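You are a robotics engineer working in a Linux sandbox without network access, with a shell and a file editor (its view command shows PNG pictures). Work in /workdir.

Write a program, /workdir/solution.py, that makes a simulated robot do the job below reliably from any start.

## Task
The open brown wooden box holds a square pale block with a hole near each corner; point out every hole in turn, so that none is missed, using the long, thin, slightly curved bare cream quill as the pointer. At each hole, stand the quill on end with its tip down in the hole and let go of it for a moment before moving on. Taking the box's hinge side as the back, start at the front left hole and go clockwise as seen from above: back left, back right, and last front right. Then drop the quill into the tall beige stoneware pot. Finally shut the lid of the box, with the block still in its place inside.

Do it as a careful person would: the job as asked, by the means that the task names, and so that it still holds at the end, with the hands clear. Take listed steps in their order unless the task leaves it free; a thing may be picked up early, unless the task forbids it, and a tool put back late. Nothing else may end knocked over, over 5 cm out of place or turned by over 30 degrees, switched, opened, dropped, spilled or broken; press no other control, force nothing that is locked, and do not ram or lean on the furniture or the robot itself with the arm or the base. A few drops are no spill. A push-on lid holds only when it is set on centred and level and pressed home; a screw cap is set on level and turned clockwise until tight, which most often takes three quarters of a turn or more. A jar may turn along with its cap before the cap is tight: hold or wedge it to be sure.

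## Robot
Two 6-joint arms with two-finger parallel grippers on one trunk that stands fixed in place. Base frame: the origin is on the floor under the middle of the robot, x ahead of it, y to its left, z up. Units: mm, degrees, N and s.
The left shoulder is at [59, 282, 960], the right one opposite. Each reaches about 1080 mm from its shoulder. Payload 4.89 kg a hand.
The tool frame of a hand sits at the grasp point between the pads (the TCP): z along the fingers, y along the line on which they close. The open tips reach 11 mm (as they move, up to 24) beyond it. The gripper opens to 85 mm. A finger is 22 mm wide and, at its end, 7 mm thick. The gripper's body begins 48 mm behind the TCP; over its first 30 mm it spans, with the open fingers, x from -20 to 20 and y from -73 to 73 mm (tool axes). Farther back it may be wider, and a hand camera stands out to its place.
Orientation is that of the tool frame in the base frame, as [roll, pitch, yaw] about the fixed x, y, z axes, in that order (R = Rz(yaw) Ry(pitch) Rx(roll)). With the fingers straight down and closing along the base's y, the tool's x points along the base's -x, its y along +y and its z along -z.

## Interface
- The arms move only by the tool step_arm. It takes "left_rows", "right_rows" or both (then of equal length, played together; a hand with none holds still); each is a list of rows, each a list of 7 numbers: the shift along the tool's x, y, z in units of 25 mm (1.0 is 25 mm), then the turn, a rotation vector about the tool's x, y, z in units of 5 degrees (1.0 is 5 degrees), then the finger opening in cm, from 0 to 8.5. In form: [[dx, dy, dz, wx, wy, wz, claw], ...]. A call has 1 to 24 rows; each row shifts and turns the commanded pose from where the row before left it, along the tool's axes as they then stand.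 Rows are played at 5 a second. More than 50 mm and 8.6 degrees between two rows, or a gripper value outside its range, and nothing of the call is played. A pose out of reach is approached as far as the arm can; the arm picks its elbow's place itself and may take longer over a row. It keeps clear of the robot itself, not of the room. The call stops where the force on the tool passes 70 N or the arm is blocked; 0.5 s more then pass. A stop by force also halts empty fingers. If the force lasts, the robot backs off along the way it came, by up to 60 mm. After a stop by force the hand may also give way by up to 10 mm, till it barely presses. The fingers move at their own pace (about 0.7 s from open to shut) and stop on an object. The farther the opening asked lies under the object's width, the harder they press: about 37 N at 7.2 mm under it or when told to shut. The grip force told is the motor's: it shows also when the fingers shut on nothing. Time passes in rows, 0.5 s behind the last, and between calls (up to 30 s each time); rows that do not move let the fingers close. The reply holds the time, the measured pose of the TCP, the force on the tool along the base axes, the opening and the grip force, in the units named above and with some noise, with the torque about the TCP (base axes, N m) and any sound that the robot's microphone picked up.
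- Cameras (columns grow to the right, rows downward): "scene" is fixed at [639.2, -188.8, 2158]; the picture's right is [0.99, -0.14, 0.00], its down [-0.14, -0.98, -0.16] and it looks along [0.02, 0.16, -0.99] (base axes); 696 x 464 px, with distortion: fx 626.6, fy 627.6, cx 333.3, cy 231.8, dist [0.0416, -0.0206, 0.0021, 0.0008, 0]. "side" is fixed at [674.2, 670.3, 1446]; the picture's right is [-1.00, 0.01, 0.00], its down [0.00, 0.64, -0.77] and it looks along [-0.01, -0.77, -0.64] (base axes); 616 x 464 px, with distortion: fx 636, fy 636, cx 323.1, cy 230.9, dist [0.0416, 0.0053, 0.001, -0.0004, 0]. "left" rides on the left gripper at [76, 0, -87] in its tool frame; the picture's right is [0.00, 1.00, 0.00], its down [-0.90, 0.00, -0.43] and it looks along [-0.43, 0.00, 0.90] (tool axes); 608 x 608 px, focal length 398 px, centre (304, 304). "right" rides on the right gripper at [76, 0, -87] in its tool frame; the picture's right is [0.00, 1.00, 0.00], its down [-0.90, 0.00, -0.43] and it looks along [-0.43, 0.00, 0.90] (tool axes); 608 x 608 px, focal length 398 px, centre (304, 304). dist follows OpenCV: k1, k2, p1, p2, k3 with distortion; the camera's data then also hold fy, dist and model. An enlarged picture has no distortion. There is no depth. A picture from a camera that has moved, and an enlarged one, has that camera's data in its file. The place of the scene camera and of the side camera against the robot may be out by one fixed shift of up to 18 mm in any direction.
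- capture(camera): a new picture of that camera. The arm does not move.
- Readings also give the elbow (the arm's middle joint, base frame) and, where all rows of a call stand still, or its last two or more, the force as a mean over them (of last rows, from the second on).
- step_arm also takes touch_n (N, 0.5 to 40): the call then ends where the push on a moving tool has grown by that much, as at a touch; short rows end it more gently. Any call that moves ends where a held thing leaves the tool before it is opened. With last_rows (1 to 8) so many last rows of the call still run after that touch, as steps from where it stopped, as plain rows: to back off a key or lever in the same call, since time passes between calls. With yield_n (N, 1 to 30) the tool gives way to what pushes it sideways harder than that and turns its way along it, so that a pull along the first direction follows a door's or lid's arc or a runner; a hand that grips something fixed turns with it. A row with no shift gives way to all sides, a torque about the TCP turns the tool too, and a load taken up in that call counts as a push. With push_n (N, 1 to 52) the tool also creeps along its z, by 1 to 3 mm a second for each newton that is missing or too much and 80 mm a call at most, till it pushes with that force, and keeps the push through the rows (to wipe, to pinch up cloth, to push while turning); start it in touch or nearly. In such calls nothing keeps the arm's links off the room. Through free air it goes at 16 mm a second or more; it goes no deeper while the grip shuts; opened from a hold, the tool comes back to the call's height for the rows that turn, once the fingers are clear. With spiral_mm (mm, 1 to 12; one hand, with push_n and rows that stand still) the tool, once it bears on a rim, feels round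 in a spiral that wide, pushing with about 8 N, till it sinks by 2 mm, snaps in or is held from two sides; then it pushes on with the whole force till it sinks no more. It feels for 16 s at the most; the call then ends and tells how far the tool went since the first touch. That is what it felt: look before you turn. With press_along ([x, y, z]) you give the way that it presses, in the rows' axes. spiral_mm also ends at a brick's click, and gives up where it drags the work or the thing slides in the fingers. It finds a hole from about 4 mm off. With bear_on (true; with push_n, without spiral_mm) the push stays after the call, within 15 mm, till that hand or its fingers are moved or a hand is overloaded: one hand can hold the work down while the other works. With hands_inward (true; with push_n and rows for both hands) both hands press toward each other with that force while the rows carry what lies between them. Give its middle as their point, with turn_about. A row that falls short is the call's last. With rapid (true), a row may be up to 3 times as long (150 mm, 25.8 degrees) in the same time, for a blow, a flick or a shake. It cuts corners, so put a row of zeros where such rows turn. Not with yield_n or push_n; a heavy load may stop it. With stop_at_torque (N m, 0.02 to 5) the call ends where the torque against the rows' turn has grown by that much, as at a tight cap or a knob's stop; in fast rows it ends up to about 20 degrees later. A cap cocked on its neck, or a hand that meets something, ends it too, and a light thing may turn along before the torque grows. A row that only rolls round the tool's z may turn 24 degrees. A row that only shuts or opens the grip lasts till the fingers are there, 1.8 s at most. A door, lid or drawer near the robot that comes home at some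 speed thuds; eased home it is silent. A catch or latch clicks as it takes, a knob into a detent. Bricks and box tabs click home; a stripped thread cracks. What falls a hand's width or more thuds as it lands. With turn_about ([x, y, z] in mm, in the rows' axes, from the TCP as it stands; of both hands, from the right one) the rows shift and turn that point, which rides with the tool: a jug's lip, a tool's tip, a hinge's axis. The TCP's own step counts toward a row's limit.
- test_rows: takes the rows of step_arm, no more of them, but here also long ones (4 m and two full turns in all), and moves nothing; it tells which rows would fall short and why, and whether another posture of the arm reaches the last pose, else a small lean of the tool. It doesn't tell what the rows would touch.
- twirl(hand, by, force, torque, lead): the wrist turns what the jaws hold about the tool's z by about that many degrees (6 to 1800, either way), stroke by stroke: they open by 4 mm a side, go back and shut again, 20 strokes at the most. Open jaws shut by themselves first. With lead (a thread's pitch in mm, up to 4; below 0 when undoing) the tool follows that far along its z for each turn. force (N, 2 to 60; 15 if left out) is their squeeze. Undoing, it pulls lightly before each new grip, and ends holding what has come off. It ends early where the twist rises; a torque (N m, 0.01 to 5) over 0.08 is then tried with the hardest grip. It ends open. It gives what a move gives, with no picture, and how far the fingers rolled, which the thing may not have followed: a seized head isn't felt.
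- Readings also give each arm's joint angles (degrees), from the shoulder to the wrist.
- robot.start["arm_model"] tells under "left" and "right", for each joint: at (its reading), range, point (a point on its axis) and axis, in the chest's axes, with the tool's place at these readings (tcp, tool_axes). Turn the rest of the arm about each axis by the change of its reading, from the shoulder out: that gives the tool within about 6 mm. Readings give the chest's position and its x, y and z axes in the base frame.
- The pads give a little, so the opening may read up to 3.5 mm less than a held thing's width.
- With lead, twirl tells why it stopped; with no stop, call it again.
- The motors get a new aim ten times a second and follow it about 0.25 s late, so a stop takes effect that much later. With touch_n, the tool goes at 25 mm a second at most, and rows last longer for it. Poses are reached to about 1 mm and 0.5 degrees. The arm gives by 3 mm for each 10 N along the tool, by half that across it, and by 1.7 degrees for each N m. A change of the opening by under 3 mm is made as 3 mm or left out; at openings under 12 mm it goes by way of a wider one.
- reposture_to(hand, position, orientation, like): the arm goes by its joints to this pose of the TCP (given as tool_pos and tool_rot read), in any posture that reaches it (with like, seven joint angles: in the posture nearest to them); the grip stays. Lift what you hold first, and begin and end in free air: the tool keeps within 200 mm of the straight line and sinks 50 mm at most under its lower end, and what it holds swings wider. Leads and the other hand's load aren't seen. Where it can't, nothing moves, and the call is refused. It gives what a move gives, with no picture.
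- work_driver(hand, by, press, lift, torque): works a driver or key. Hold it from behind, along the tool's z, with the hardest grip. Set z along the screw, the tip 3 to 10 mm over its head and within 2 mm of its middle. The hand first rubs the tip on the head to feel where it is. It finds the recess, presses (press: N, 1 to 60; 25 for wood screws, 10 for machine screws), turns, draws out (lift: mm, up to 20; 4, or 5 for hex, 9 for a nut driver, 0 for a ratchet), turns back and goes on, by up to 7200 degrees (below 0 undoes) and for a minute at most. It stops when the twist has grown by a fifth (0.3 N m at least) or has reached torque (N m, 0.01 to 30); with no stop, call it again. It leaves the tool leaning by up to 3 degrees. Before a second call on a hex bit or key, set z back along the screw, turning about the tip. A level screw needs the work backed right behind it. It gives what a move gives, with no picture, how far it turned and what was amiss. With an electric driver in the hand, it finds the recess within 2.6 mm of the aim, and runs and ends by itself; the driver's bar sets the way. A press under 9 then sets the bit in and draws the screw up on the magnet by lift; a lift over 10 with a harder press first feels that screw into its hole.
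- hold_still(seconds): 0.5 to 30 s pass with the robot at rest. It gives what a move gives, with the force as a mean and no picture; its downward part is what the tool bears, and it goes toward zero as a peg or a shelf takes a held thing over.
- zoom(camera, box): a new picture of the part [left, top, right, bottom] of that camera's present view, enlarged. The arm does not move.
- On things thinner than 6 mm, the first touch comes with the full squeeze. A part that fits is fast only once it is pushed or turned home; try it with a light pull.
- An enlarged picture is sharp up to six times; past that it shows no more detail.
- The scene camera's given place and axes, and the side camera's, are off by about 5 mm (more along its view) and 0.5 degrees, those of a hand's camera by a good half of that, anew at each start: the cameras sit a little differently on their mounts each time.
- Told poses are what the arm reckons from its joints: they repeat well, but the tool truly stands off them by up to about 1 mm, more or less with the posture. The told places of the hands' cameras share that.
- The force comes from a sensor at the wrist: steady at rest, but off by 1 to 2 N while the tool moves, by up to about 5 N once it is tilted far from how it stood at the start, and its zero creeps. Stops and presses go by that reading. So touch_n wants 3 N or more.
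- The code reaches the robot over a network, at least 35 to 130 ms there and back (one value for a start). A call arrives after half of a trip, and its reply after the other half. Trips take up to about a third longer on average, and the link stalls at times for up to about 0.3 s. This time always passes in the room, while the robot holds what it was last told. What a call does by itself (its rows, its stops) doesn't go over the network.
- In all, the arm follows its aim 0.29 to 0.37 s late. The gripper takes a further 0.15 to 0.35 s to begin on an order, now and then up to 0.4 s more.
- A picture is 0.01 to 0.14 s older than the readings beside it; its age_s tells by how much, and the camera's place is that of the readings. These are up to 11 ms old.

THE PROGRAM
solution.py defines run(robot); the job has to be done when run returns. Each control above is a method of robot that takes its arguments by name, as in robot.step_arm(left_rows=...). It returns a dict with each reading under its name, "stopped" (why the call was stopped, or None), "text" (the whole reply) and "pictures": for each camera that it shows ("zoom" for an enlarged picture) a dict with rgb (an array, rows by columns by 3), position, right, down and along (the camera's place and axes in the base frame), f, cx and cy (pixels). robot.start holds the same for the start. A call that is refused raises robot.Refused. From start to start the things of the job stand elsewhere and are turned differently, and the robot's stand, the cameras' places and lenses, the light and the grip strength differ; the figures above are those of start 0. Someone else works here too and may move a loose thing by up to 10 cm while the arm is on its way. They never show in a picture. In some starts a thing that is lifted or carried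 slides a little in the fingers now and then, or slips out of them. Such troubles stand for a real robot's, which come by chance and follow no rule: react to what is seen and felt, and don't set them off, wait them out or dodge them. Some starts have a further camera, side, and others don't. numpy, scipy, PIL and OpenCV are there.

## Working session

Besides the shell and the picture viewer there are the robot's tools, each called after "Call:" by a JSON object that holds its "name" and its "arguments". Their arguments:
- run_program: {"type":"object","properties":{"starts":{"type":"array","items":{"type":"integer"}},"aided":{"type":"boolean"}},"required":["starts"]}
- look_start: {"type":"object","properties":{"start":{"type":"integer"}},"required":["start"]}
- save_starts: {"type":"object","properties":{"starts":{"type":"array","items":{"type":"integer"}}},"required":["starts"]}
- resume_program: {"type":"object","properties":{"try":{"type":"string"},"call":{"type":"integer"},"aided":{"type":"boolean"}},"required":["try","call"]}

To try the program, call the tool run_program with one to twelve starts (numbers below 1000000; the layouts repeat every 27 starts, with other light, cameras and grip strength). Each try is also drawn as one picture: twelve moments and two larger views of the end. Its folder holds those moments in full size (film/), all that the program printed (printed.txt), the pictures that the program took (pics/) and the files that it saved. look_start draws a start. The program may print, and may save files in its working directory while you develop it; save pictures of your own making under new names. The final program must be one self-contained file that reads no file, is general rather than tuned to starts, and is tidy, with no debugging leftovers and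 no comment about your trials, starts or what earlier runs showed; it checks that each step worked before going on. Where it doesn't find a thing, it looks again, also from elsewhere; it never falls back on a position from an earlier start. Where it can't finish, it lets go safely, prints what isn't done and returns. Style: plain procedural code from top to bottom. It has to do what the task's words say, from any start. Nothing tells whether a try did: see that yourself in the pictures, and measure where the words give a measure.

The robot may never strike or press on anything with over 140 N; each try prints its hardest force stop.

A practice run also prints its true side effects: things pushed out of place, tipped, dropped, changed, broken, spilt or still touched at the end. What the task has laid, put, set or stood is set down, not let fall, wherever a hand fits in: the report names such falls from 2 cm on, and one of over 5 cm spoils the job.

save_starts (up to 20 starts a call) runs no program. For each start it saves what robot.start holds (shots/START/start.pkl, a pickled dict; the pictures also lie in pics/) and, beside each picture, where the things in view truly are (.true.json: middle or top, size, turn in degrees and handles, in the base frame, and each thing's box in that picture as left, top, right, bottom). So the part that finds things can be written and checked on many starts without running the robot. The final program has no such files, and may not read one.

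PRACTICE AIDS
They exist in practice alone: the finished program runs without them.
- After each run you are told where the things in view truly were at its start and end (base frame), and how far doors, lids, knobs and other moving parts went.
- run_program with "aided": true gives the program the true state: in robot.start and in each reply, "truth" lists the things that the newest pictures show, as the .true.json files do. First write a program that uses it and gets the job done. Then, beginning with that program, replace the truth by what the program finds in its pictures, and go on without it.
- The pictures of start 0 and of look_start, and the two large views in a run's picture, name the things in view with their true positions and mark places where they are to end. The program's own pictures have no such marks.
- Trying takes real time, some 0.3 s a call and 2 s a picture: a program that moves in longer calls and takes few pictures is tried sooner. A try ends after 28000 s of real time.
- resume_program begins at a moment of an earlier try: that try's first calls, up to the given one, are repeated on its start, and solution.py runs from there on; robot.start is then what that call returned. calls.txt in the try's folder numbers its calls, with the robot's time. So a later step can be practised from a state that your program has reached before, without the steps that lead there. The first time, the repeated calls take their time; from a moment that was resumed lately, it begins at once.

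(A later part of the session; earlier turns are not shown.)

```bash
cd /workdir; cat dev/p4_quillsee.py
```

```text
# ---------------------------------------------------------------- seeing the quill
#
# What is known of the quill is kept as marks (station, point, direction, doubt): the quill's middle line at that
# station lies level with the point along the direction, to within the doubt.

def hidden(view, points):
    """Which points the box, the pot, the block or a hand hide from the view."""
    eye = lens_frame(view)[0]
    rays, lengths = unit(eye - points), norm(eye - points)
    probes = points[:, None] + rays[:, None] * np.arange(2, 130, 3.0)[:, None]
    covered = (room_distance(probes.reshape(-1, 3)).reshape(len(points), -1) < 0.5).any(1)
    balls = view.arms[norm(view.arms[:, :3] - eye) > view.arms[:, 3] + 20]
    offsets = balls[None, :, :3] - points[:, None]
    nearest = np.clip((offsets * rays[:, None]).sum(2), 0, lengths[:, None])
    return covered | (norm(offsets - nearest[..., None] * rays[:, None]) < balls[:, 3]).any(1)


def trace(view, quill, spread, with_ends=True):
    """Look for the quill in the view, up to spread = (tip, bow, cut end, lengthwise) mm off its guessed pose.

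    Gives its marks, ends and widths, and how many mm of it lie open to the view, are seen, and are seen to be pale.
    """
    step, eye, axis = 0.2, lens_frame(view)[0], quill[1][:, 0]
    stations = np.arange(-spread[3] - 5, QUILL_LENGTH + spread[3] + 5, 0.5)
    points = place(quill, quill_line(stations))
    across = unit(np.cross(axis, points - eye))
    middle = int((1.3 * max(spread[0], spread[2]) + spread[1] + 5) / step)
    offsets = np.arange(-middle, middle + 1) * step
    image = paleness(smoothed(view, points[len(points) // 2], 0.2))
    sharp = sample(image, project(view, points[:, None] + offsets[:, None] * across[:, None]))
    strip = ndimage.convolve1d(sharp, np.full(7, 1 / 7), axis=0)

    # A bar has an edge on either side; one that is paler than its ground counts most.
    rise = np.nan_to_num(np.roll(strip, -3, 1) - np.roll(strip, 3, 1))
    radii = np.interp(stations, QUILL_X, np.maximum(QUILL_RADIUS, 1.4))
    rows, columns = np.arange(len(stations))[:, None], np.arange(len(offsets))
    reach = np.round(radii / step).astype(int)[:, None]
    left, right = rise[rows, (columns - reach) % len(offsets)], -rise[rows, (columns + reach) % len(offsets)]
    bar = np.tanh(np.maximum(np.minimum(left, right), 0.4 * np.minimum(np.abs(left), np.abs(right))) / 0.04)

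    share, bow = stations / QUILL_LENGTH, quill_line(stations)[:, 1] / max(QUILL_BOW)
    shapes = np.array(list(itertools.product(*(np.arange(-s, s + 0.01, d) for s, d in zip(spread, (0.5, 1.0, 0.5))))))
    curves = np.round(shapes @ np.array([1 - share, bow, share])[:, ::6] / step).astype(int) + middle
    weight = ((stations > 0) & (stations < QUILL_LENGTH))[::6]
    best = shapes[(bar[rows[::6, 0], curves] @ weight).argmax()]
    curve = np.round(best @ [1 - share, bow, share] / step).astype(int) + middle

    # Each edge is then placed by itself.
    bands = [curve[:, None] + sign * reach + np.arange(-4, 5) for sign in (-1, 1)]
    edges = [band[rows[:, 0], np.abs(rise[rows, band]).argmax(1)] for band in bands]
    centres = points + across * ((offsets[edges[0]] + offsets[edges[1]]) / 2)[:, None]
    strength = bar[rows, curve[:, None] + np.arange(-2, 3)].max(1)
    in_view = np.isfinite(strip[rows[:, 0], curve]) & ~hidden(view, centres)

    # An end counts only where it shows against an even ground.
    ground = np.nan_to_num(np.mean([sharp[rows, curve[:, None] + sign * np.arange(14, 19)] for sign in (-1, 1)], (0, 2)))
    paler = np.nan_to_num(sharp[rows, curve[:, None] + np.arange(-3, 4)].mean(1) - ground)
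    contrast, ends, slide = np.abs(paler), {}, 0.0
    for station, inward in ((QUILL_LENGTH, -1), (0.0, 1)) if with_ends else ():
        places = np.flatnonzero(np.abs(stations - station) <= spread[3])
        inner, outer = (places[:, None] + sign * inward * np.arange(1, 9) for sign in (1, -1))
        drop = contrast[inner].mean(1) - contrast[outer].mean(1)
        even = np.abs(ground[inner].mean(1) - ground[outer].mean(1)) < 0.6 * drop
        last = [np.sum(strength[i::-inward][3:33] > 0.6) < 4 for i in places]
        drop *= even & last & in_view[inner].all(1) & in_view[outer].all(1)
        if drop.max() > 0.04:
            end = places[drop.argmax()]
            point = points[end] + across[end] * offsets[curve[end]]
            slant = abs(axis @ unit(point - eye))
            ends[station] = point + inward * axis * QUILL_RADIUS[0] * slant / np.sqrt(1.05 - slant ** 2)
            slide = (ends[station] - points[end]) @ axis + stations[end] - station

    on_quill = in_view & (stations - slide > 2) & (stations - slide < QUILL_LENGTH - 2)
    found = on_quill & (strength > 0.45)
    marks = [(stations[i] - slide, centres[i], unit(np.cross(axis, centres[i] - eye)), 0.35 / strength[i])
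             for i in np.flatnonzero(found) if i % 4 == 0]
    marks += [(station, point, unit(np.cross(np.cross(axis, point - eye), point - eye)), 0.4)
              for station, point in ends.items()]
    return SimpleNamespace(marks=marks, ends=ends, stations=stations[found] - slide,
                           widths=(edges[1] - edges[0])[found] * step, seen=found.sum() / 2, open=on_quill.sum() / 2,
                           pale=(found & (paler > 0.08)).sum() / 2)


def ties(station, point, doubts, directions=np.eye(3)):
    return [(station, point, direction, doubt) for direction, doubt in zip(directions.T, doubts)]


def fit_quill(marks, guess):
    """The quill's pose that suits the marks best."""
    stations, points, directions, doubts = (np.array(column) for column in zip(*marks))
    share, arch = stations / QUILL_LENGTH, max(QUILL_BOW)
    blend = np.column_stack([1 - share, quill_line(stations)[:, 1] / arch, share])

    def misfit(x):
        tip, bow, end = x.reshape(3, 3)
        shape = [(norm(end - tip) - QUILL_LENGTH) / 0.5, (norm(bow) - arch) / 0.4, bow @ unit(end - tip) / 0.1]
        return np.r_[((blend @ x.reshape(3, 3) - points) * directions).sum(1) / doubts, shape]

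    start = np.r_[guess[0], arch * guess[1][:, 1], place(guess, [QUILL_LENGTH, 0, 0])]
    rough = optimize.least_squares(misfit, start, loss="soft_l1").x
    tip, bow, end = optimize.least_squares(misfit, rough, loss="cauchy", f_scale=1.5).x.reshape(3, 3)
    return tip, axes(end - tip, bow)[:, [2, 0, 1]]


def measure_quill(views, guess, spread, known, with_ends=True):
    """The quill's pose from the views and the marks known beforehand, and what each view showed of it."""
    loose = [mark for station in (0, 60, 120) for mark in ties(station, place(guess, quill_line(station)), [15] * 3)]
    quill = guess
    for reach in (spread, (2, 1, 2, max(spread[3] / 2, 3)), (1, 1, 1, 3)):
        traces = [trace(view, quill, reach, with_ends) for view in views]
        marks = [mark for t in traces if t.seen > 12 for mark in t.marks]
        quill = fit_quill(marks + known + loose, quill)
    return quill, traces


def spot_quill(view, frame, half):
    """Likely frames of the quill lying in the frame's plane: bare pale lines as long as it is, the clearest first."""
    image, grid = top_view(view, frame, half, 1.0)
    pale = cv2.GaussianBlur(paleness(image), (0, 0), 0.8)
    size = int(norm(pale.shape))
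    headings, scores = np.arange(0, 180, 4), []
    for heading in headings:
        matrix = cv2.getRotationMatrix2D((pale.shape[1] / 2, pale.shape[0] / 2), -float(heading), 1)
        matrix[:, 2] += (size - np.array(pale.shape[::-1])) / 2
        strip = cv2.blur(np.nan_to_num(cv2.warpAffine(pale, matrix, (size, size), borderValue=np.nan), nan=2), (1, 7))
        left, right, far_left, far_right = (np.roll(strip, n, 1) for n in (5, -5, 16, -16))
        ridge = np.tanh(np.maximum(strip - np.maximum(left, right) - 0.02, 0) / 0.07)
        vane = np.minimum(np.maximum(np.abs(left - far_left), np.abs(right - far_right)) + np.abs(left - right), 0.2) / 0.2
        body = cv2.blur(cv2.dilate(ridge * (1 - 0.4 * vane), np.ones((1, 5))), (3, 110))
        beyond = cv2.blur(cv2.dilate(ridge, np.ones((1, 7))), (3, 14))
        score = body - 0.3 * (np.roll(beyond, 72, 0) + np.roll(beyond, -72, 0))
        scores.append(cv2.warpAffine(score, matrix, pale.shape[::-1], flags=cv2.WARP_INVERSE_MAP | cv2.INTER_LINEAR))
    found = []
    for i, j in peaks(np.max(scores, 0) * (grid[..., 0] < S.box[0][0] + CLUTTER), 4, 30, 0.45):
        spin = frame[1] @ turn(headings[np.argmax([score[i, j] for score in scores])] * UP)
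        found.append((grid[i, j] - spin @ [QUILL_LENGTH / 2, 1.5, 0], spin))
        RAW.append((grid[i, j], np.max(scores, 0)[i, j]))
    return found


def reversed_quill(quill):
    return compose(quill, (np.array([QUILL_LENGTH, 0, 0]), turn([0, 180, 0])))


def lying_on(height):
    return [(station, (height + 1.9) * UP, UP, 0.3) for station in (0, 60, 120)]


def shape_error(seen, reverse=False):
    """How far the widths that were seen are from the quill's, in mm."""
    stations = QUILL_LENGTH - seen.stations if reverse else seen.stations
    misfit = seen.widths - 2 * np.interp(stations, QUILL_X, QUILL_RADIUS)
    return np.abs(misfit - np.clip(np.median(misfit), -0.3, 0.3)).mean()


def identify_quill(view, guess):
    """The quill's pose if it is the quill that lies on the bench near the guess; else None.

    Among the feathers behind the box only a shaft with both its ends in sight will do.
    """
    quill, (seen,) = measure_quill([view], guess, (7, 5, 7, 12), lying_on(S.table))
    if seen.seen > 60 and shape_error(seen, True) < shape_error(seen):
        quill, (seen,) = measure_quill([view], reversed_quill(quill), (2, 1, 2, 6), lying_on(S.table))
    slack = [abs((point - place(quill, quill_line(station))) @ quill[1][:, 0]) for station, point in seen.ends.items()]
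    DBG('ident', view, place(quill, [60, 1.5, 0]), heading_of(quill[1][:, 0]), seen.seen, seen.open, np.array(slack), seen.seen > 5 and round(shape_error(seen), 2))
    if seen.seen < 95 or not slack or max(slack) > 3:
        return None
    beside_box = place(quill, [60, 0, 0])[0] < S.box[0][0] + FREE_STRIP[1] + 20
    return quill if shape_error(seen) < (0.34 if len(slack) == 2 else 0.25 * beside_box) else None


def pale_lines(view, point):
    """A picture that is near 1 on pale bars as wide as the quill would be at the point, and 0 elsewhere."""
    pale = paleness(smoothed(view, point, 0.7))
    reach = 4.5 * view.focal[0] / norm(point - view.told[0])
    ridge = np.max([pale - np.maximum(moved(pale, u * reach), moved(pale, -u * reach)) for u in compass(12)[:6]], 0)
    return np.tanh(np.maximum(ridge - 0.02, 0) / 0.07).astype(np.float32)


def by_hinge(points, within):
    """Which points lie along the gap under the open lid, where the bench shows through as a pale line."""
    return norm((local(S.box, points) - HINGE)[:, ::2]) < within


def spot_fallen(views, middle):
    """Likely frames of the quill in any position around the middle: pale lines on which the views agree."""
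    step, corner = 2.0, np.array([middle[0] - 150, middle[1] - 170, S.table + 2])
    grid = corner + step * np.indices((150, 170, 80)).transpose(1, 2, 3, 0).reshape(150 * 170, 80, 3)
    votes = [np.nan_to_num(sample(pale_lines(view, middle), project(view, grid))) for view in views]
    votes = np.sort(votes, 0)[:-1].mean(0).ravel()
    strong = np.argsort(-votes)[:20000]
    points = grid.reshape(-1, 3)[strong]
    strong = strong[(room_distance(points) > 0.5) & ~by_hinge(points, 12)]
    volume = np.zeros(len(votes))
    volume[strong] = votes[strong]
    volume = ndimage.maximum_filter(volume.reshape(150, 170, 80), 2)
    a, b = grid.reshape(-1, 3)[np.random.default_rng(0).choice(strong[:3000], (2, 60000))]
    a, b = (ends[np.abs(norm(a - b) - 70) < 40][:15000] for ends in (a, b))
    lines = (a + b)[:, None] / 2 + unit(b - a)[:, None] * np.arange(-110, 111, step)[:, None]
    along = ndimage.map_coordinates(volume, np.moveaxis((lines - corner) / step + 0.5, -1, 0), order=1)
    scores, found = ndimage.uniform_filter1d(along, int(QUILL_LENGTH / step), mode="constant"), []
    centres, best = lines[np.arange(len(lines)), scores.argmax(1)], scores.max(1)
    while len(found) < 5 and best.max() > 0.12:
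        centre, axis = centres[best.argmax()], unit(b - a)[best.argmax()]
        RAW.append((centre, axis, best.max()))
        found.append((centre - axis * QUILL_LENGTH / 2, axes(axis, np.array([0.3, 0.2, 1]))[:, [2, 0, 1]]))
        best[(norm(np.cross(centres - centre, axis)) < 8) & (np.abs(unit(b - a) @ axis) > 0.95)] = 0
    return found


def seated(number):
    """The guessed pose of the quill standing in the hole, and the marks that the hole gives."""
    hole = place(S.block, HOLES[number])
    marks = ties(0, hole - HOLE_DEPTH * UP, [1.2, 1.2, 0.6]) + ties(HOLE_DEPTH, hole, [0.8, 0.8, 1])
    return (hole - HOLE_DEPTH * UP, axes(UP, S.block[1][:, 1])[:, [2, 0, 1]]), marks


def identify_fallen(views, guess, spread, known):
    """How surely the views show the quill near the guess, and its pose, with the lower end taken for its tip."""
    quill, traces = measure_quill(views, guess if guess[1][2, 0] > 0 else reversed_quill(guess), spread, known)
    points = quill_balls(quill)[:, :3]
    traces = [t for t, view in zip(traces, views) if abs(quill[1][:, 0] @ unit(view.told[0] - points[6])) < 0.985]
    DBG('fallen', place(quill, [60, 1.5, 0]), quill[1][:, 0], [(float(t.seen), float(t.open), float(t.pale), list(t.ends)) for t in traces], room_distance(points).min(), points[:, 2].min() - S.table)
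    resting = min(room_distance(points).min(), points[:, 2].min() - S.table) < 8
    other_thing = points[6, 0] > S.box[0][0] + CLUTTER or by_hinge(points, 22).mean() > 0.6
    if other_thing or not resting or sum(t.seen > 45 for t in traces) < 3:
        return 0.0, quill
    ends = sum(len(t.ends) for t in traces)
    return sum(t.seen + t.pale for t in traces) / sum(t.open for t in traces) + 0.1 * min(ends, 4), quill


def fallen_in(views, middle):
    """The quill's pose if the views show it around the middle, in a hole or in any other position; else None."""
    found = [identify_fallen(views, guess, (6, 6, 6, 16), []) for guess in spot_fallen(views, middle)]
    if norm(middle - S.block[0]) < 100:
        found += [identify_fallen(views, guess, (3, 6, 30, 4), known) for guess, known in map(seated, range(4))]
    merit, quill = max(found + [(0.0, None)], key=lambda pair: pair[0])
    RAW.append(found)
    return quill if merit > 1.7 else None
```

```bash
cd /workdir; cat dev/p5_pick.py
```

```text
# ---------------------------------------------------------------- taking the quill

def held_quill():
    return compose(pose_of(S.holder), S.grasp)


def upright_pose(grasp, tip, heading):
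    """The tool's pose that holds the quill on end with its tip at the point, the fingers pointing at the heading."""
    orientation = axes(UP, level(heading)) @ axes(tangent(grasp, 20), UP).T
    return tip - orientation @ grasp[0], orientation


def hole_heading(hand, grasp, number):
    """The heading at which the hand can best stand the quill in the hole, or None."""
    hole, best = place(S.block, HOLES[number]), (3.0, None)
    straight = heading_of(S.box[1][:, 0])
    for heading in straight + np.arange(-60, 61, 5):
        joints = [solve_arm(hand, upright_pose(grasp, hole + height * UP, heading)) for height in (-HOLE_DEPTH, HOVER)]
        if all(q is not None for q in joints):
            balls = arm_balls(hand, joints[0], GRIP_OPENING)[0]
            room = min((room_distance(balls[:, :3]) - balls[:, 3]).min(), (balls[:, 2] - balls[:, 3]).min() - S.table - 15)
            merit = min(room, 12) + 0.1 * min(joints[0][2], joints[1][2], 45) - 0.03 * abs(heading - straight)
            if room > 2 and merit > best[0]:
                best = merit, heading
    return best[1]


def pot_entry(hand, grasp):
    """The heading at which the hand gets the upright quill deepest into the pot, and the tip's place then; or None."""
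    straight = heading_of(S.pot - S.arms[hand].base)
    for height, heading in itertools.product(range(12, 75, 4), straight + np.array([0, 20, -20, 40, -40, 60, -60, 80, -80])):
        tip = np.array([*S.pot[:2], S.table + height])
        poses = [upright_pose(grasp, tip + rise * UP, heading) for rise in (0, 50, POT_HEIGHT + 35 - height)]
        if all(is_free(hand, pose, PICK_OPENING, (40, 7, 0, -99)) for pose in poses):
            return heading, tip
    return None


def suits(hand, grasp, goal):
    """Whether the hand, so holding the quill, can take it to the goal: a hole's number or "pot"."""
    if grasp[0][0] < 55:
        return False
    return (pot_entry(hand, grasp) if goal == "pot" else hole_heading(hand, grasp, goal)) is not None


def lying_pose(quill, station, lean, swerve):
    """The tool's pose that pinches the lying quill at the station, and the quill's pose in the fingers then.

    The fingers lean towards the tip; with a swerve near 180 the hand is turned round.
    """
    point = place(quill, quill_line(station)) * [1, 1, 0] + S.table * UP
    ahead = unit(turn(swerve * UP) @ -tangent(quill, station) * [1, 1, 0])
    orientation = axes(ahead * np.sin(np.radians(lean)) - UP * np.cos(np.radians(lean)), ahead)
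    pose = point - orientation @ [-FINGER_HALF * np.sign(lean), 0, FINGER_END], orientation
    spin = turn(((swerve + 90) % 180 - 90) * UP)
    return pose, compose(inverse(pose), (point + spin @ (quill[0] - point), spin @ quill[1]))


def gets_down_to(hand, pose):
    resting = arm_balls(OTHER[hand], solve_arm(OTHER[hand], S.home[OTHER[hand]]), 85)[0]
    return all(is_free(hand, shifted(pose, rise * UP), PICK_OPENING, (-5, 4, 15, -99), resting) for rise in (0, 80, 40))


def working_grip(quill, goal, swerves=(0, 6, -6, 12, -12)):
    """A hand and a grip near the cut end, leaning so that the fingers will slope down over the box's rim; or None."""
    hands = nearest_hands(S.pot if goal == "pot" else S.block[0])
    for swerve, lean, hand in itertools.product(swerves, (20, 15, 26), hands):
        pose, grasp = lying_pose(quill, GRIP_STATION, lean, swerve)
        if gets_down_to(hand, pose) and suits(hand, grasp, goal):
            return hand, (GRIP_STATION, lean, swerve)
    return None


def any_grip(quill, stations=(60, 80, 40, 100, 20, 110, 10)):
    """A hand and a grip that will do to carry the quill to a handier place; or None."""
    leans = 0, 12, -12, 25, -25, 40, -40, 55
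    for off, lean, station, about, hand in itertools.product((0, 12, -12, 24, -24), leans, stations, (0, 180), HANDS):
        if gets_down_to(hand, lying_pose(quill, station, lean, about + off)[0]):
            return hand, (station, lean, about + off)
    return None


def choose_grip(quill, goal):
    """After a miss another part of the quill is tried, since it may have sunk partly between two planks."""
    other_parts = ((), (116, 110), (4, 10), (60, 70, 50))[S.misses % 4]
    choice = any_grip(quill, other_parts) or working_grip(quill, goal) or any_grip(quill)
    if choice is None:
        raise Trouble("no hand can get at the quill")
    return choice


def quill_in(view, frame, half):
    """The quill's pose if it lies on that part of the bench in the camera's present view; else None."""
    for guess in spot_quill(view, frame, half):
        quill = identify_quill(look_closely(view.camera, place(guess, quill_line([0, QUILL_LENGTH])), 22), guess)
        if quill is not None:
            return quill
    return None


def find_quill():
    """The pose of the quill, which lies on the bench unless it has fallen into the box or against something."""
    by_box = S.lost is None or norm((S.lost - S.block[0])[:2]) < 120
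    middle = S.block[0] if by_box else np.array([*S.lost[:2], S.block[0][2]])
    in_box = S.lost is not None and np.all(np.abs(local(S.box, S.lost)[:2]) < BOX_HALF + 10)
    quill = find_fallen(middle) if in_box else None
    for count, view in enumerate(overviews(S.lost) if quill is None else ()):
        quill = quill_in(view, *footprint(view, S.table + 2))
        if quill is None and count == 2 and S.lost is not None and not in_box:
            quill = find_fallen(middle)
        if quill is not None:
            break
    if quill is None:
        raise Trouble("the quill isn't found")
    return quill


def find_fallen(middle):
    views = []
    for hand, offset, roll in (("left", (-130, 50, 300), 0), ("left", (-40, 190, 300), 70),
                               ("right", (-10, -40, 340), -60), ("right", (-40, -190, 300), 70)):
        pose = viewing_pose(hand, middle + offset, middle + 30 * UP, roll)
        if pose is not None:
            set_fingers(hand, 85)
            travel(hand, pose)
            views.append(look_closely(hand, middle + 30 * UP, 125))
            follow_block(views[-1])
    DBG('search', *views)
    return fallen_in(views, middle)


def follow_quill(hand, quill, height, spread, with_end):
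    """The quill that lies at this height, measured anew from above it; None if it no longer lies there."""
    view = look_closely(hand, place(quill, quill_line([0, QUILL_LENGTH])), 14)
    known = lying_on(height) + [(0, quill[0], quill[1][:, 0], 3)]
    quill, (seen,) = measure_quill([view], quill, (spread, 2, spread, 6), known)
    DBG('lying', view, place(quill, [60, 1.5, 0]), heading_of(quill[1][:, 0]), seen.seen, seen.open, list(seen.ends))
    return quill if seen.seen > max(0.8 * seen.open, 45) and (seen.ends or not with_end) else None


def approach_quill(quill, goal):
    """Bring a hand just above the lying quill, looking again on the way down since it may be moved."""
    for _ in range(4):
        hand, grip = choose_grip(quill, goal)
        DBG('grip', hand, grip)
        set_fingers(hand, PICK_OPENING)
        for height, spread in ((80, 6), (14, 3)):
            pose = lying_pose(quill, *grip)[0]
            travel(hand, shifted(pose, height * UP))
            last, quill = quill, follow_quill(hand, quill, S.table, spread, height > 50)
            if quill is None:
                break
        else:
            return hand, *lying_pose(quill, *grip)
        travel(hand, raised(hand, pose, 170))
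        quill = quill_in(look(hand), (place(last, [60, 0, 0]), np.eye(3)), [190, 190])
        if quill is None:
            break
    raise Trouble("the quill is no longer where it was seen")


def touch_down(hand, pose):
    """Lower the finger tips till they rest on the bench."""
    glide(hand, shifted(pose, 5 * UP), step=10, rest=2)
    glide(hand, shifted(pose, -4 * UP), step=1, rest=0, touch_n=3)


def pinch(hand, grasp, way_back):
    """Shut the fingers on the quill; if they miss it, draw them back."""
    opening = S.opening[hand]
    set_fingers(hand, 1)
    if not holds(hand):
        set_fingers(hand, opening)
        glide(hand, shifted(pose_of(hand), way_back), step=10, rest=3)
        S.misses += 1
        raise Trouble(MISSED)
    say(hand, 'pinched')
    S.holder, S.grasp, S.standing, S.lost, S.misses = hand, grasp, None, None, 0


def away_from_edge(hand, pose):
    """Poses that raise the quill and bring it in line with the box, where there is bench all round it."""
    off = S.box[0][0] - place(compose(pose, S.grasp), [60, 0, 0])[0]
    for share in (1, 0.6, 0.3, 0):
        inward = shifted(pose, share * (off - np.clip(off, -20, 60)) * level(0) + 10 * UP)
        way = line(pose, inward, 20) + line(inward, shifted(inward, 45 * UP), 20)
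        if all(is_free(hand, step, 1, (5, 10, 15, -99), other_balls(hand)) for step in way):
            break
    return way


def pick_lying(quill, goal):
    hand, pose, grasp = approach_quill(quill, goal)
    touch_down(hand, pose)
    play(hand, [shifted(pose_of(hand), -1.2 * UP)], rest=0)
    pinch(hand, grasp, 60 * UP)
    clear = shifted(pose, 15 * UP)
    play(hand, line(pose_of(hand), clear, 5) + away_from_edge(hand, clear))


def fallen_grip(quill):
    """The hand and pose with the most room to take the quill where it has come to rest; or None."""
    best = 0.0, None
    for station, slant, roll, flip in itertools.product(range(8, 113, 8), range(30, 151, 15), range(0, 360, 20), (1, -1)):
        along = tangent(quill, station)
        inward = turn(roll * along) @ axes(along, np.array([0.1, 0, -1]))[:, 0]
        orientation = axes(inward * np.sin(np.radians(slant)) - along * np.cos(np.radians(slant)), -flip * along)
        if orientation[2, 2] > -0.25:
            continue
        pose = place(quill, quill_line(station)) - (FINGER_END - 4) * orientation[:, 2], orientation
        balls = hand_balls(PICK_OPENING)
        points = place(pose, balls[:, :3])
        room = (np.minimum(room_distance(points), points[:, 2] - S.table) - balls[:, 3]).min()
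        merit = min(room + 3, 11) - 0.04 * abs(slant - 90) - 2 * (1 + orientation[2, 2]) - 0.02 * abs(station - 60)
        for hand in HANDS:
            if merit > best[0] and all(is_free(hand, shifted(pose, shift), PICK_OPENING, (-3, -3, 0, -99))
                                       for shift in (0, -20 * orientation[:, 2], -50 * orientation[:, 2], 90 * UP)):
                best = merit, (hand, pose)
    DBG('fgrip', best[0], *((best[1][0], best[1][1][0] - S.block[0], best[1][1][1][:, 2], best[1][1][1][:, 0]) if best[1] else ()))
    return best[1]


def pick_fallen(quill, hand, pose):
    back, axis = -50 * pose[1][:, 2], quill[1][:, 0]
    set_fingers(hand, PICK_OPENING)
    try:
        S.standing = quill
        travel(hand, shifted(pose, back))
    finally:
        S.standing = None
    glide(hand, shifted(pose, back / 4), step=8, rest=2)
    glide(hand, shifted(pose, -back / 15), step=2, rest=0, touch_n=3)
    say(hand, 'reached', pose_of(hand)[0] - pose[0])
    pinch(hand, compose(inverse(pose_of(hand)), quill), back)
    tool = pose_of(hand)
    out = shifted(tool, 16 * (axis * np.sign(axis[2]) if abs(axis[2]) > 0.85 else UP))
    play(hand, line(tool, out, 4) + line(out, shifted(tool, 90 * UP), 12))


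def pushing_pose(angle, side, lean):
    """The tool's pose with the finger tips at the lid's edge, beside the knob, on its outer (side 1) or inner face."""
    orientation = S.box[1] @ turn([0, 180 - lean, 0])
    spot, reach = ([-LID_LENGTH, 35, LID_THICKNESS], 9) if side > 0 else ([10 - LID_LENGTH, 35, 0], 0)
    return place(lid_frame(angle), spot) - orientation @ [side * FINGER_HALF, 0, FINGER_END - reach], orientation


def swing_lid(angle):
    """Push the open lid to this angle."""
    side = np.sign(S.lid - angle)
    for hand, lean in itertools.product(nearest_hands(S.box[0]), range(25, 51, 5)):
        arc = [pushing_pose(step, side, lean) for step in np.linspace(S.lid + 7 * side, angle - side, 12)]
        above, clear = shifted(arc[0], 35 * UP), shifted(arc[-4], 35 * UP)
        if all(solve_arm(hand, pose) is not None for pose in [above, clear] + arc):
            break
    else:
        raise Trouble("no hand can get at the lid's edge")
    set_fingers(hand, PICK_OPENING)
    travel(hand, above)
    if not glide(hand, arc[0], step=4, touch_n=4):
        play(hand, arc + arc[:-5:-1])
    glide(hand, clear, step=10)
    for watcher in (hand, OTHER[hand]):
        post_watcher(watcher)
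    if measure_box([look(watcher) for watcher in HANDS], range(81, 109, 3))[1] < 0.5 or abs(S.lid - angle) > 4:
        raise Trouble("the lid hasn't swung as it should")


def pressing_pose(x, y, spin):
    """The tool's pose with the finger tips on a quill that lies on the block at this place in the box."""
    orientation = S.box[1] @ turn([0, -5, 0]) @ turn(spin * UP) @ turn([0, 180, 0])
    return place(S.box, [x, y, BLOCK_TOP + 4]) - FINGER_END * orientation[:, 2], orientation


def slide_to_nook(hand, quill):
    """Press lightly on the quill and slide it over the block till it lies along the box, in the nook; tells its new pose."""
    middle, askew = place(quill, quill_line(60)), askew_in_box(quill)
    x, y, _ = local(S.box, middle)
    inward = np.clip(-0.3 * x, -7, 7)
    start, end = pressing_pose(x + inward, y, askew / 2), pressing_pose(NOOK + inward, 0, -askew / 2)
    play(hand, line(pose_of(hand), shifted(start, 60 * UP), 15) + line(shifted(start, 60 * UP), shifted(start, 6 * UP), 10))
    glide(hand, shifted(start, -3 * UP), step=1, rest=0, touch_n=3)
    press = (pose_of(hand)[0][2] - start[0][2] - 0.6) * UP
    say(hand, 'press', x, y, askew, press[2])
    if press[2] < 2:
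        play(hand, line(shifted(start, press), shifted(end, press), 3))
        spin = turn(-askew * UP)
        quill = middle + S.box[1] @ [NOOK - x, -y, 0] + spin @ (quill[0] - middle), spin @ quill[1]
    glide(hand, shifted(pose_of(hand), 60 * UP), step=10)
    return quill


def askew_in_box(quill):
    """By how much the quill is turned from the box's long sides."""
    return (heading_of(quill[1][:, 0]) - heading_of(S.box[1][:, 1]) + 90) % 180 - 90


def nook_pose(quill):
    """The tool's pose that pinches the quill beyond the block's edge, with its camera over the block."""
    side = -1 if local(S.box, S.block[0])[1] > 0 else 1
    stations = np.arange(QUILL_LENGTH)
    beyond = side * local(S.block, place(quill, quill_line(stations)))[:, 1] - BLOCK_HALF
    station = stations[np.abs(beyond - FINGER_HALF - 3).argmin()]
    along = tangent(quill, station) * np.sign(tangent(quill, station) @ S.box[1][:, 1])
    orientation = axes(-turn(-NOOK_TILT * along) @ UP, -side * along)
    return place(quill, quill_line(station)) - (FINGER_END - 4) * orientation[:, 2], orientation


def pick_off_block(quill):
    """Take the quill that lies flat on the block. The hand only just fits in between the front wall and the lid."""
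    if S.lid < LID_BACK - 4:
        swing_lid(LID_BACK)
    hand = nearest_hands(S.box[0])[0]
    travel(OTHER[hand], S.home[OTHER[hand]])
    set_fingers(hand, 20)
    for _ in range(5):
        travel(hand, shifted(pressing_pose(0, 0, 0), 90 * UP))
        quill = follow_quill(hand, quill, S.block[0][2], 10, True)
        if quill is None:
            raise Trouble("the quill isn't seen lying on the block")
        x, y, _ = local(S.box, place(quill, quill_line(60)))
        if abs(x - NOOK) < 3 and abs(y) < 6 and abs(askew_in_box(quill)) < 4:
            break
        quill = slide_to_nook(hand, quill)
    set_fingers(hand, NOOK_OPENING)
    pose = nook_pose(quill)
    back = -100 * pose[1][:, 2]
    travel(hand, shifted(pose, back))
    glide(hand, shifted(pose, 0.14 * back), step=6, rest=2)
    quill = follow_quill(hand, quill, S.block[0][2], 3, False) or quill
    pose = nook_pose(quill)
    glide(hand, shifted(pose, 0.09 * back), step=2, rest=2)
    for _ in range(2):
        glide(hand, shifted(pose, -0.02 * back), step=1, rest=0, touch_n=4)
    say(hand, 'reached', pose_of(hand)[0] - pose[0])
    pinch(hand, compose(inverse(pose_of(hand)), quill), back)
    glide(hand, shifted(pose, back), step=6)


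def laying_pose(middle, heading):
    """The tool's pose that holds the quill level over the point, with the finger tips on the bench."""
    orientation = axes(level(heading), UP) @ axes(S.grasp[1][:, 0], -UP).T
    position = middle - orientation @ place(S.grasp, [60, 0, 0])
    position[2] = S.table - min(orientation[2] @ [x, 0, FINGER_END] for x in (-FINGER_HALF, FINGER_HALF))
    return position, orientation


def regrips(quills, goal):
    """Whether a working grip will take the quill in each of these poses, once it has been let go."""
    holder, S.holder = S.holder, None
    handy = all(working_grip(quill, goal, (0,)) for quill in quills)
    S.holder = holder
    return handy


def handy_place(hand, goal):
    """The tool's pose that lays the held quill on free bench between the things, where a working grip takes it."""
    near, far = S.box[0][0] + FREE_STRIP
    now = place(held_quill(), [60, 0, 0]) * [1, 1, 0] + (S.table + 2) * UP
    choices = itertools.product(range(-180, 181, 30), range(-300, 301, 30), range(-180, 180, 20))

    def effort(choice):
        x, y, spin = choice
        return np.hypot(x, y) + 0.5 * abs(spin) + 2 * max(abs(now[0] + x - S.box[0][0] + 30) - 45, 0)

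    for x, y, spin in sorted(choices, key=effort):
        middle, heading = now + [x, y, 0], heading_of(held_quill()[1][:, 0]) + spin
        lying = [(middle + off * level(0) - 60 * level(heading + off), turn((heading + off) * UP)) for off in (0, 9, -9)]
        points = quill_balls(lying[0])[:, :3]
        across_planks = abs(level(heading)[0]) > 0.3
        if across_planks and near < points[:, 0].min() and points[:, 0].max() < far and room_distance(points).min() > 30:
            pose = laying_pose(middle, heading)
            if gets_down_to(hand, pose) and (goal is None or regrips(lying, goal)):
                return pose
    raise Trouble("there is no free place to lay the quill")


def lay_down(goal):
    hand = S.holder
    pose = handy_place(hand, goal)
    travel(hand, shifted(pose, 50 * UP))
    touch_down(hand, pose)
    say(hand, 'laid', pose_of(hand)[0] - pose[0], place(held_quill(), [60, 0, 0]))
    S.holder = None
    set_fingers(hand, PICK_OPENING)
    glide(hand, shifted(pose, 60 * UP), step=15)


def rescue(quill, goal):
    """Take the quill from an awkward position and lay it on the bench."""
    S.standing, S.lost = None, place(quill, [60, 0, 0])
    grip = fallen_grip(quill)
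    if grip is not None:
        pick_fallen(quill, *grip)
    elif np.abs(local(S.block, S.lost)).max() < BLOCK_HALF:
        pick_off_block(quill)
    else:
        raise Trouble("no hand can get at the fallen quill")
    lay_down(goal)


def standing_grips(quill, hands):
    """Ways (hand, pose, grasp) to take the standing quill near its top, with the fingers sloping down."""
    point, along = place(quill, quill_line(GRIP_STATION)), tangent(quill, GRIP_STATION)
    straight = heading_of(S.box[1][:, 0])
    for hand, slant, heading in itertools.product(hands, (50, 60, 70, 80), sorted(range(-60, 61, 10), key=abs)):
        forward = axes(along, level(straight + heading))[:, 0]
        orientation = axes(forward * np.sin(np.radians(slant)) - along * np.cos(np.radians(slant)), -along)
        pose = point - GRIP_DEPTH * orientation[:, 2], orientation
        if all(is_free(hand, shifted(pose, shift), GRIP_OPENING, (15, 4, 0, -99))
               for shift in (0, -40 * orientation[:, 2], HOVER * UP)):
            yield hand, pose, compose(inverse(pose), quill)
```

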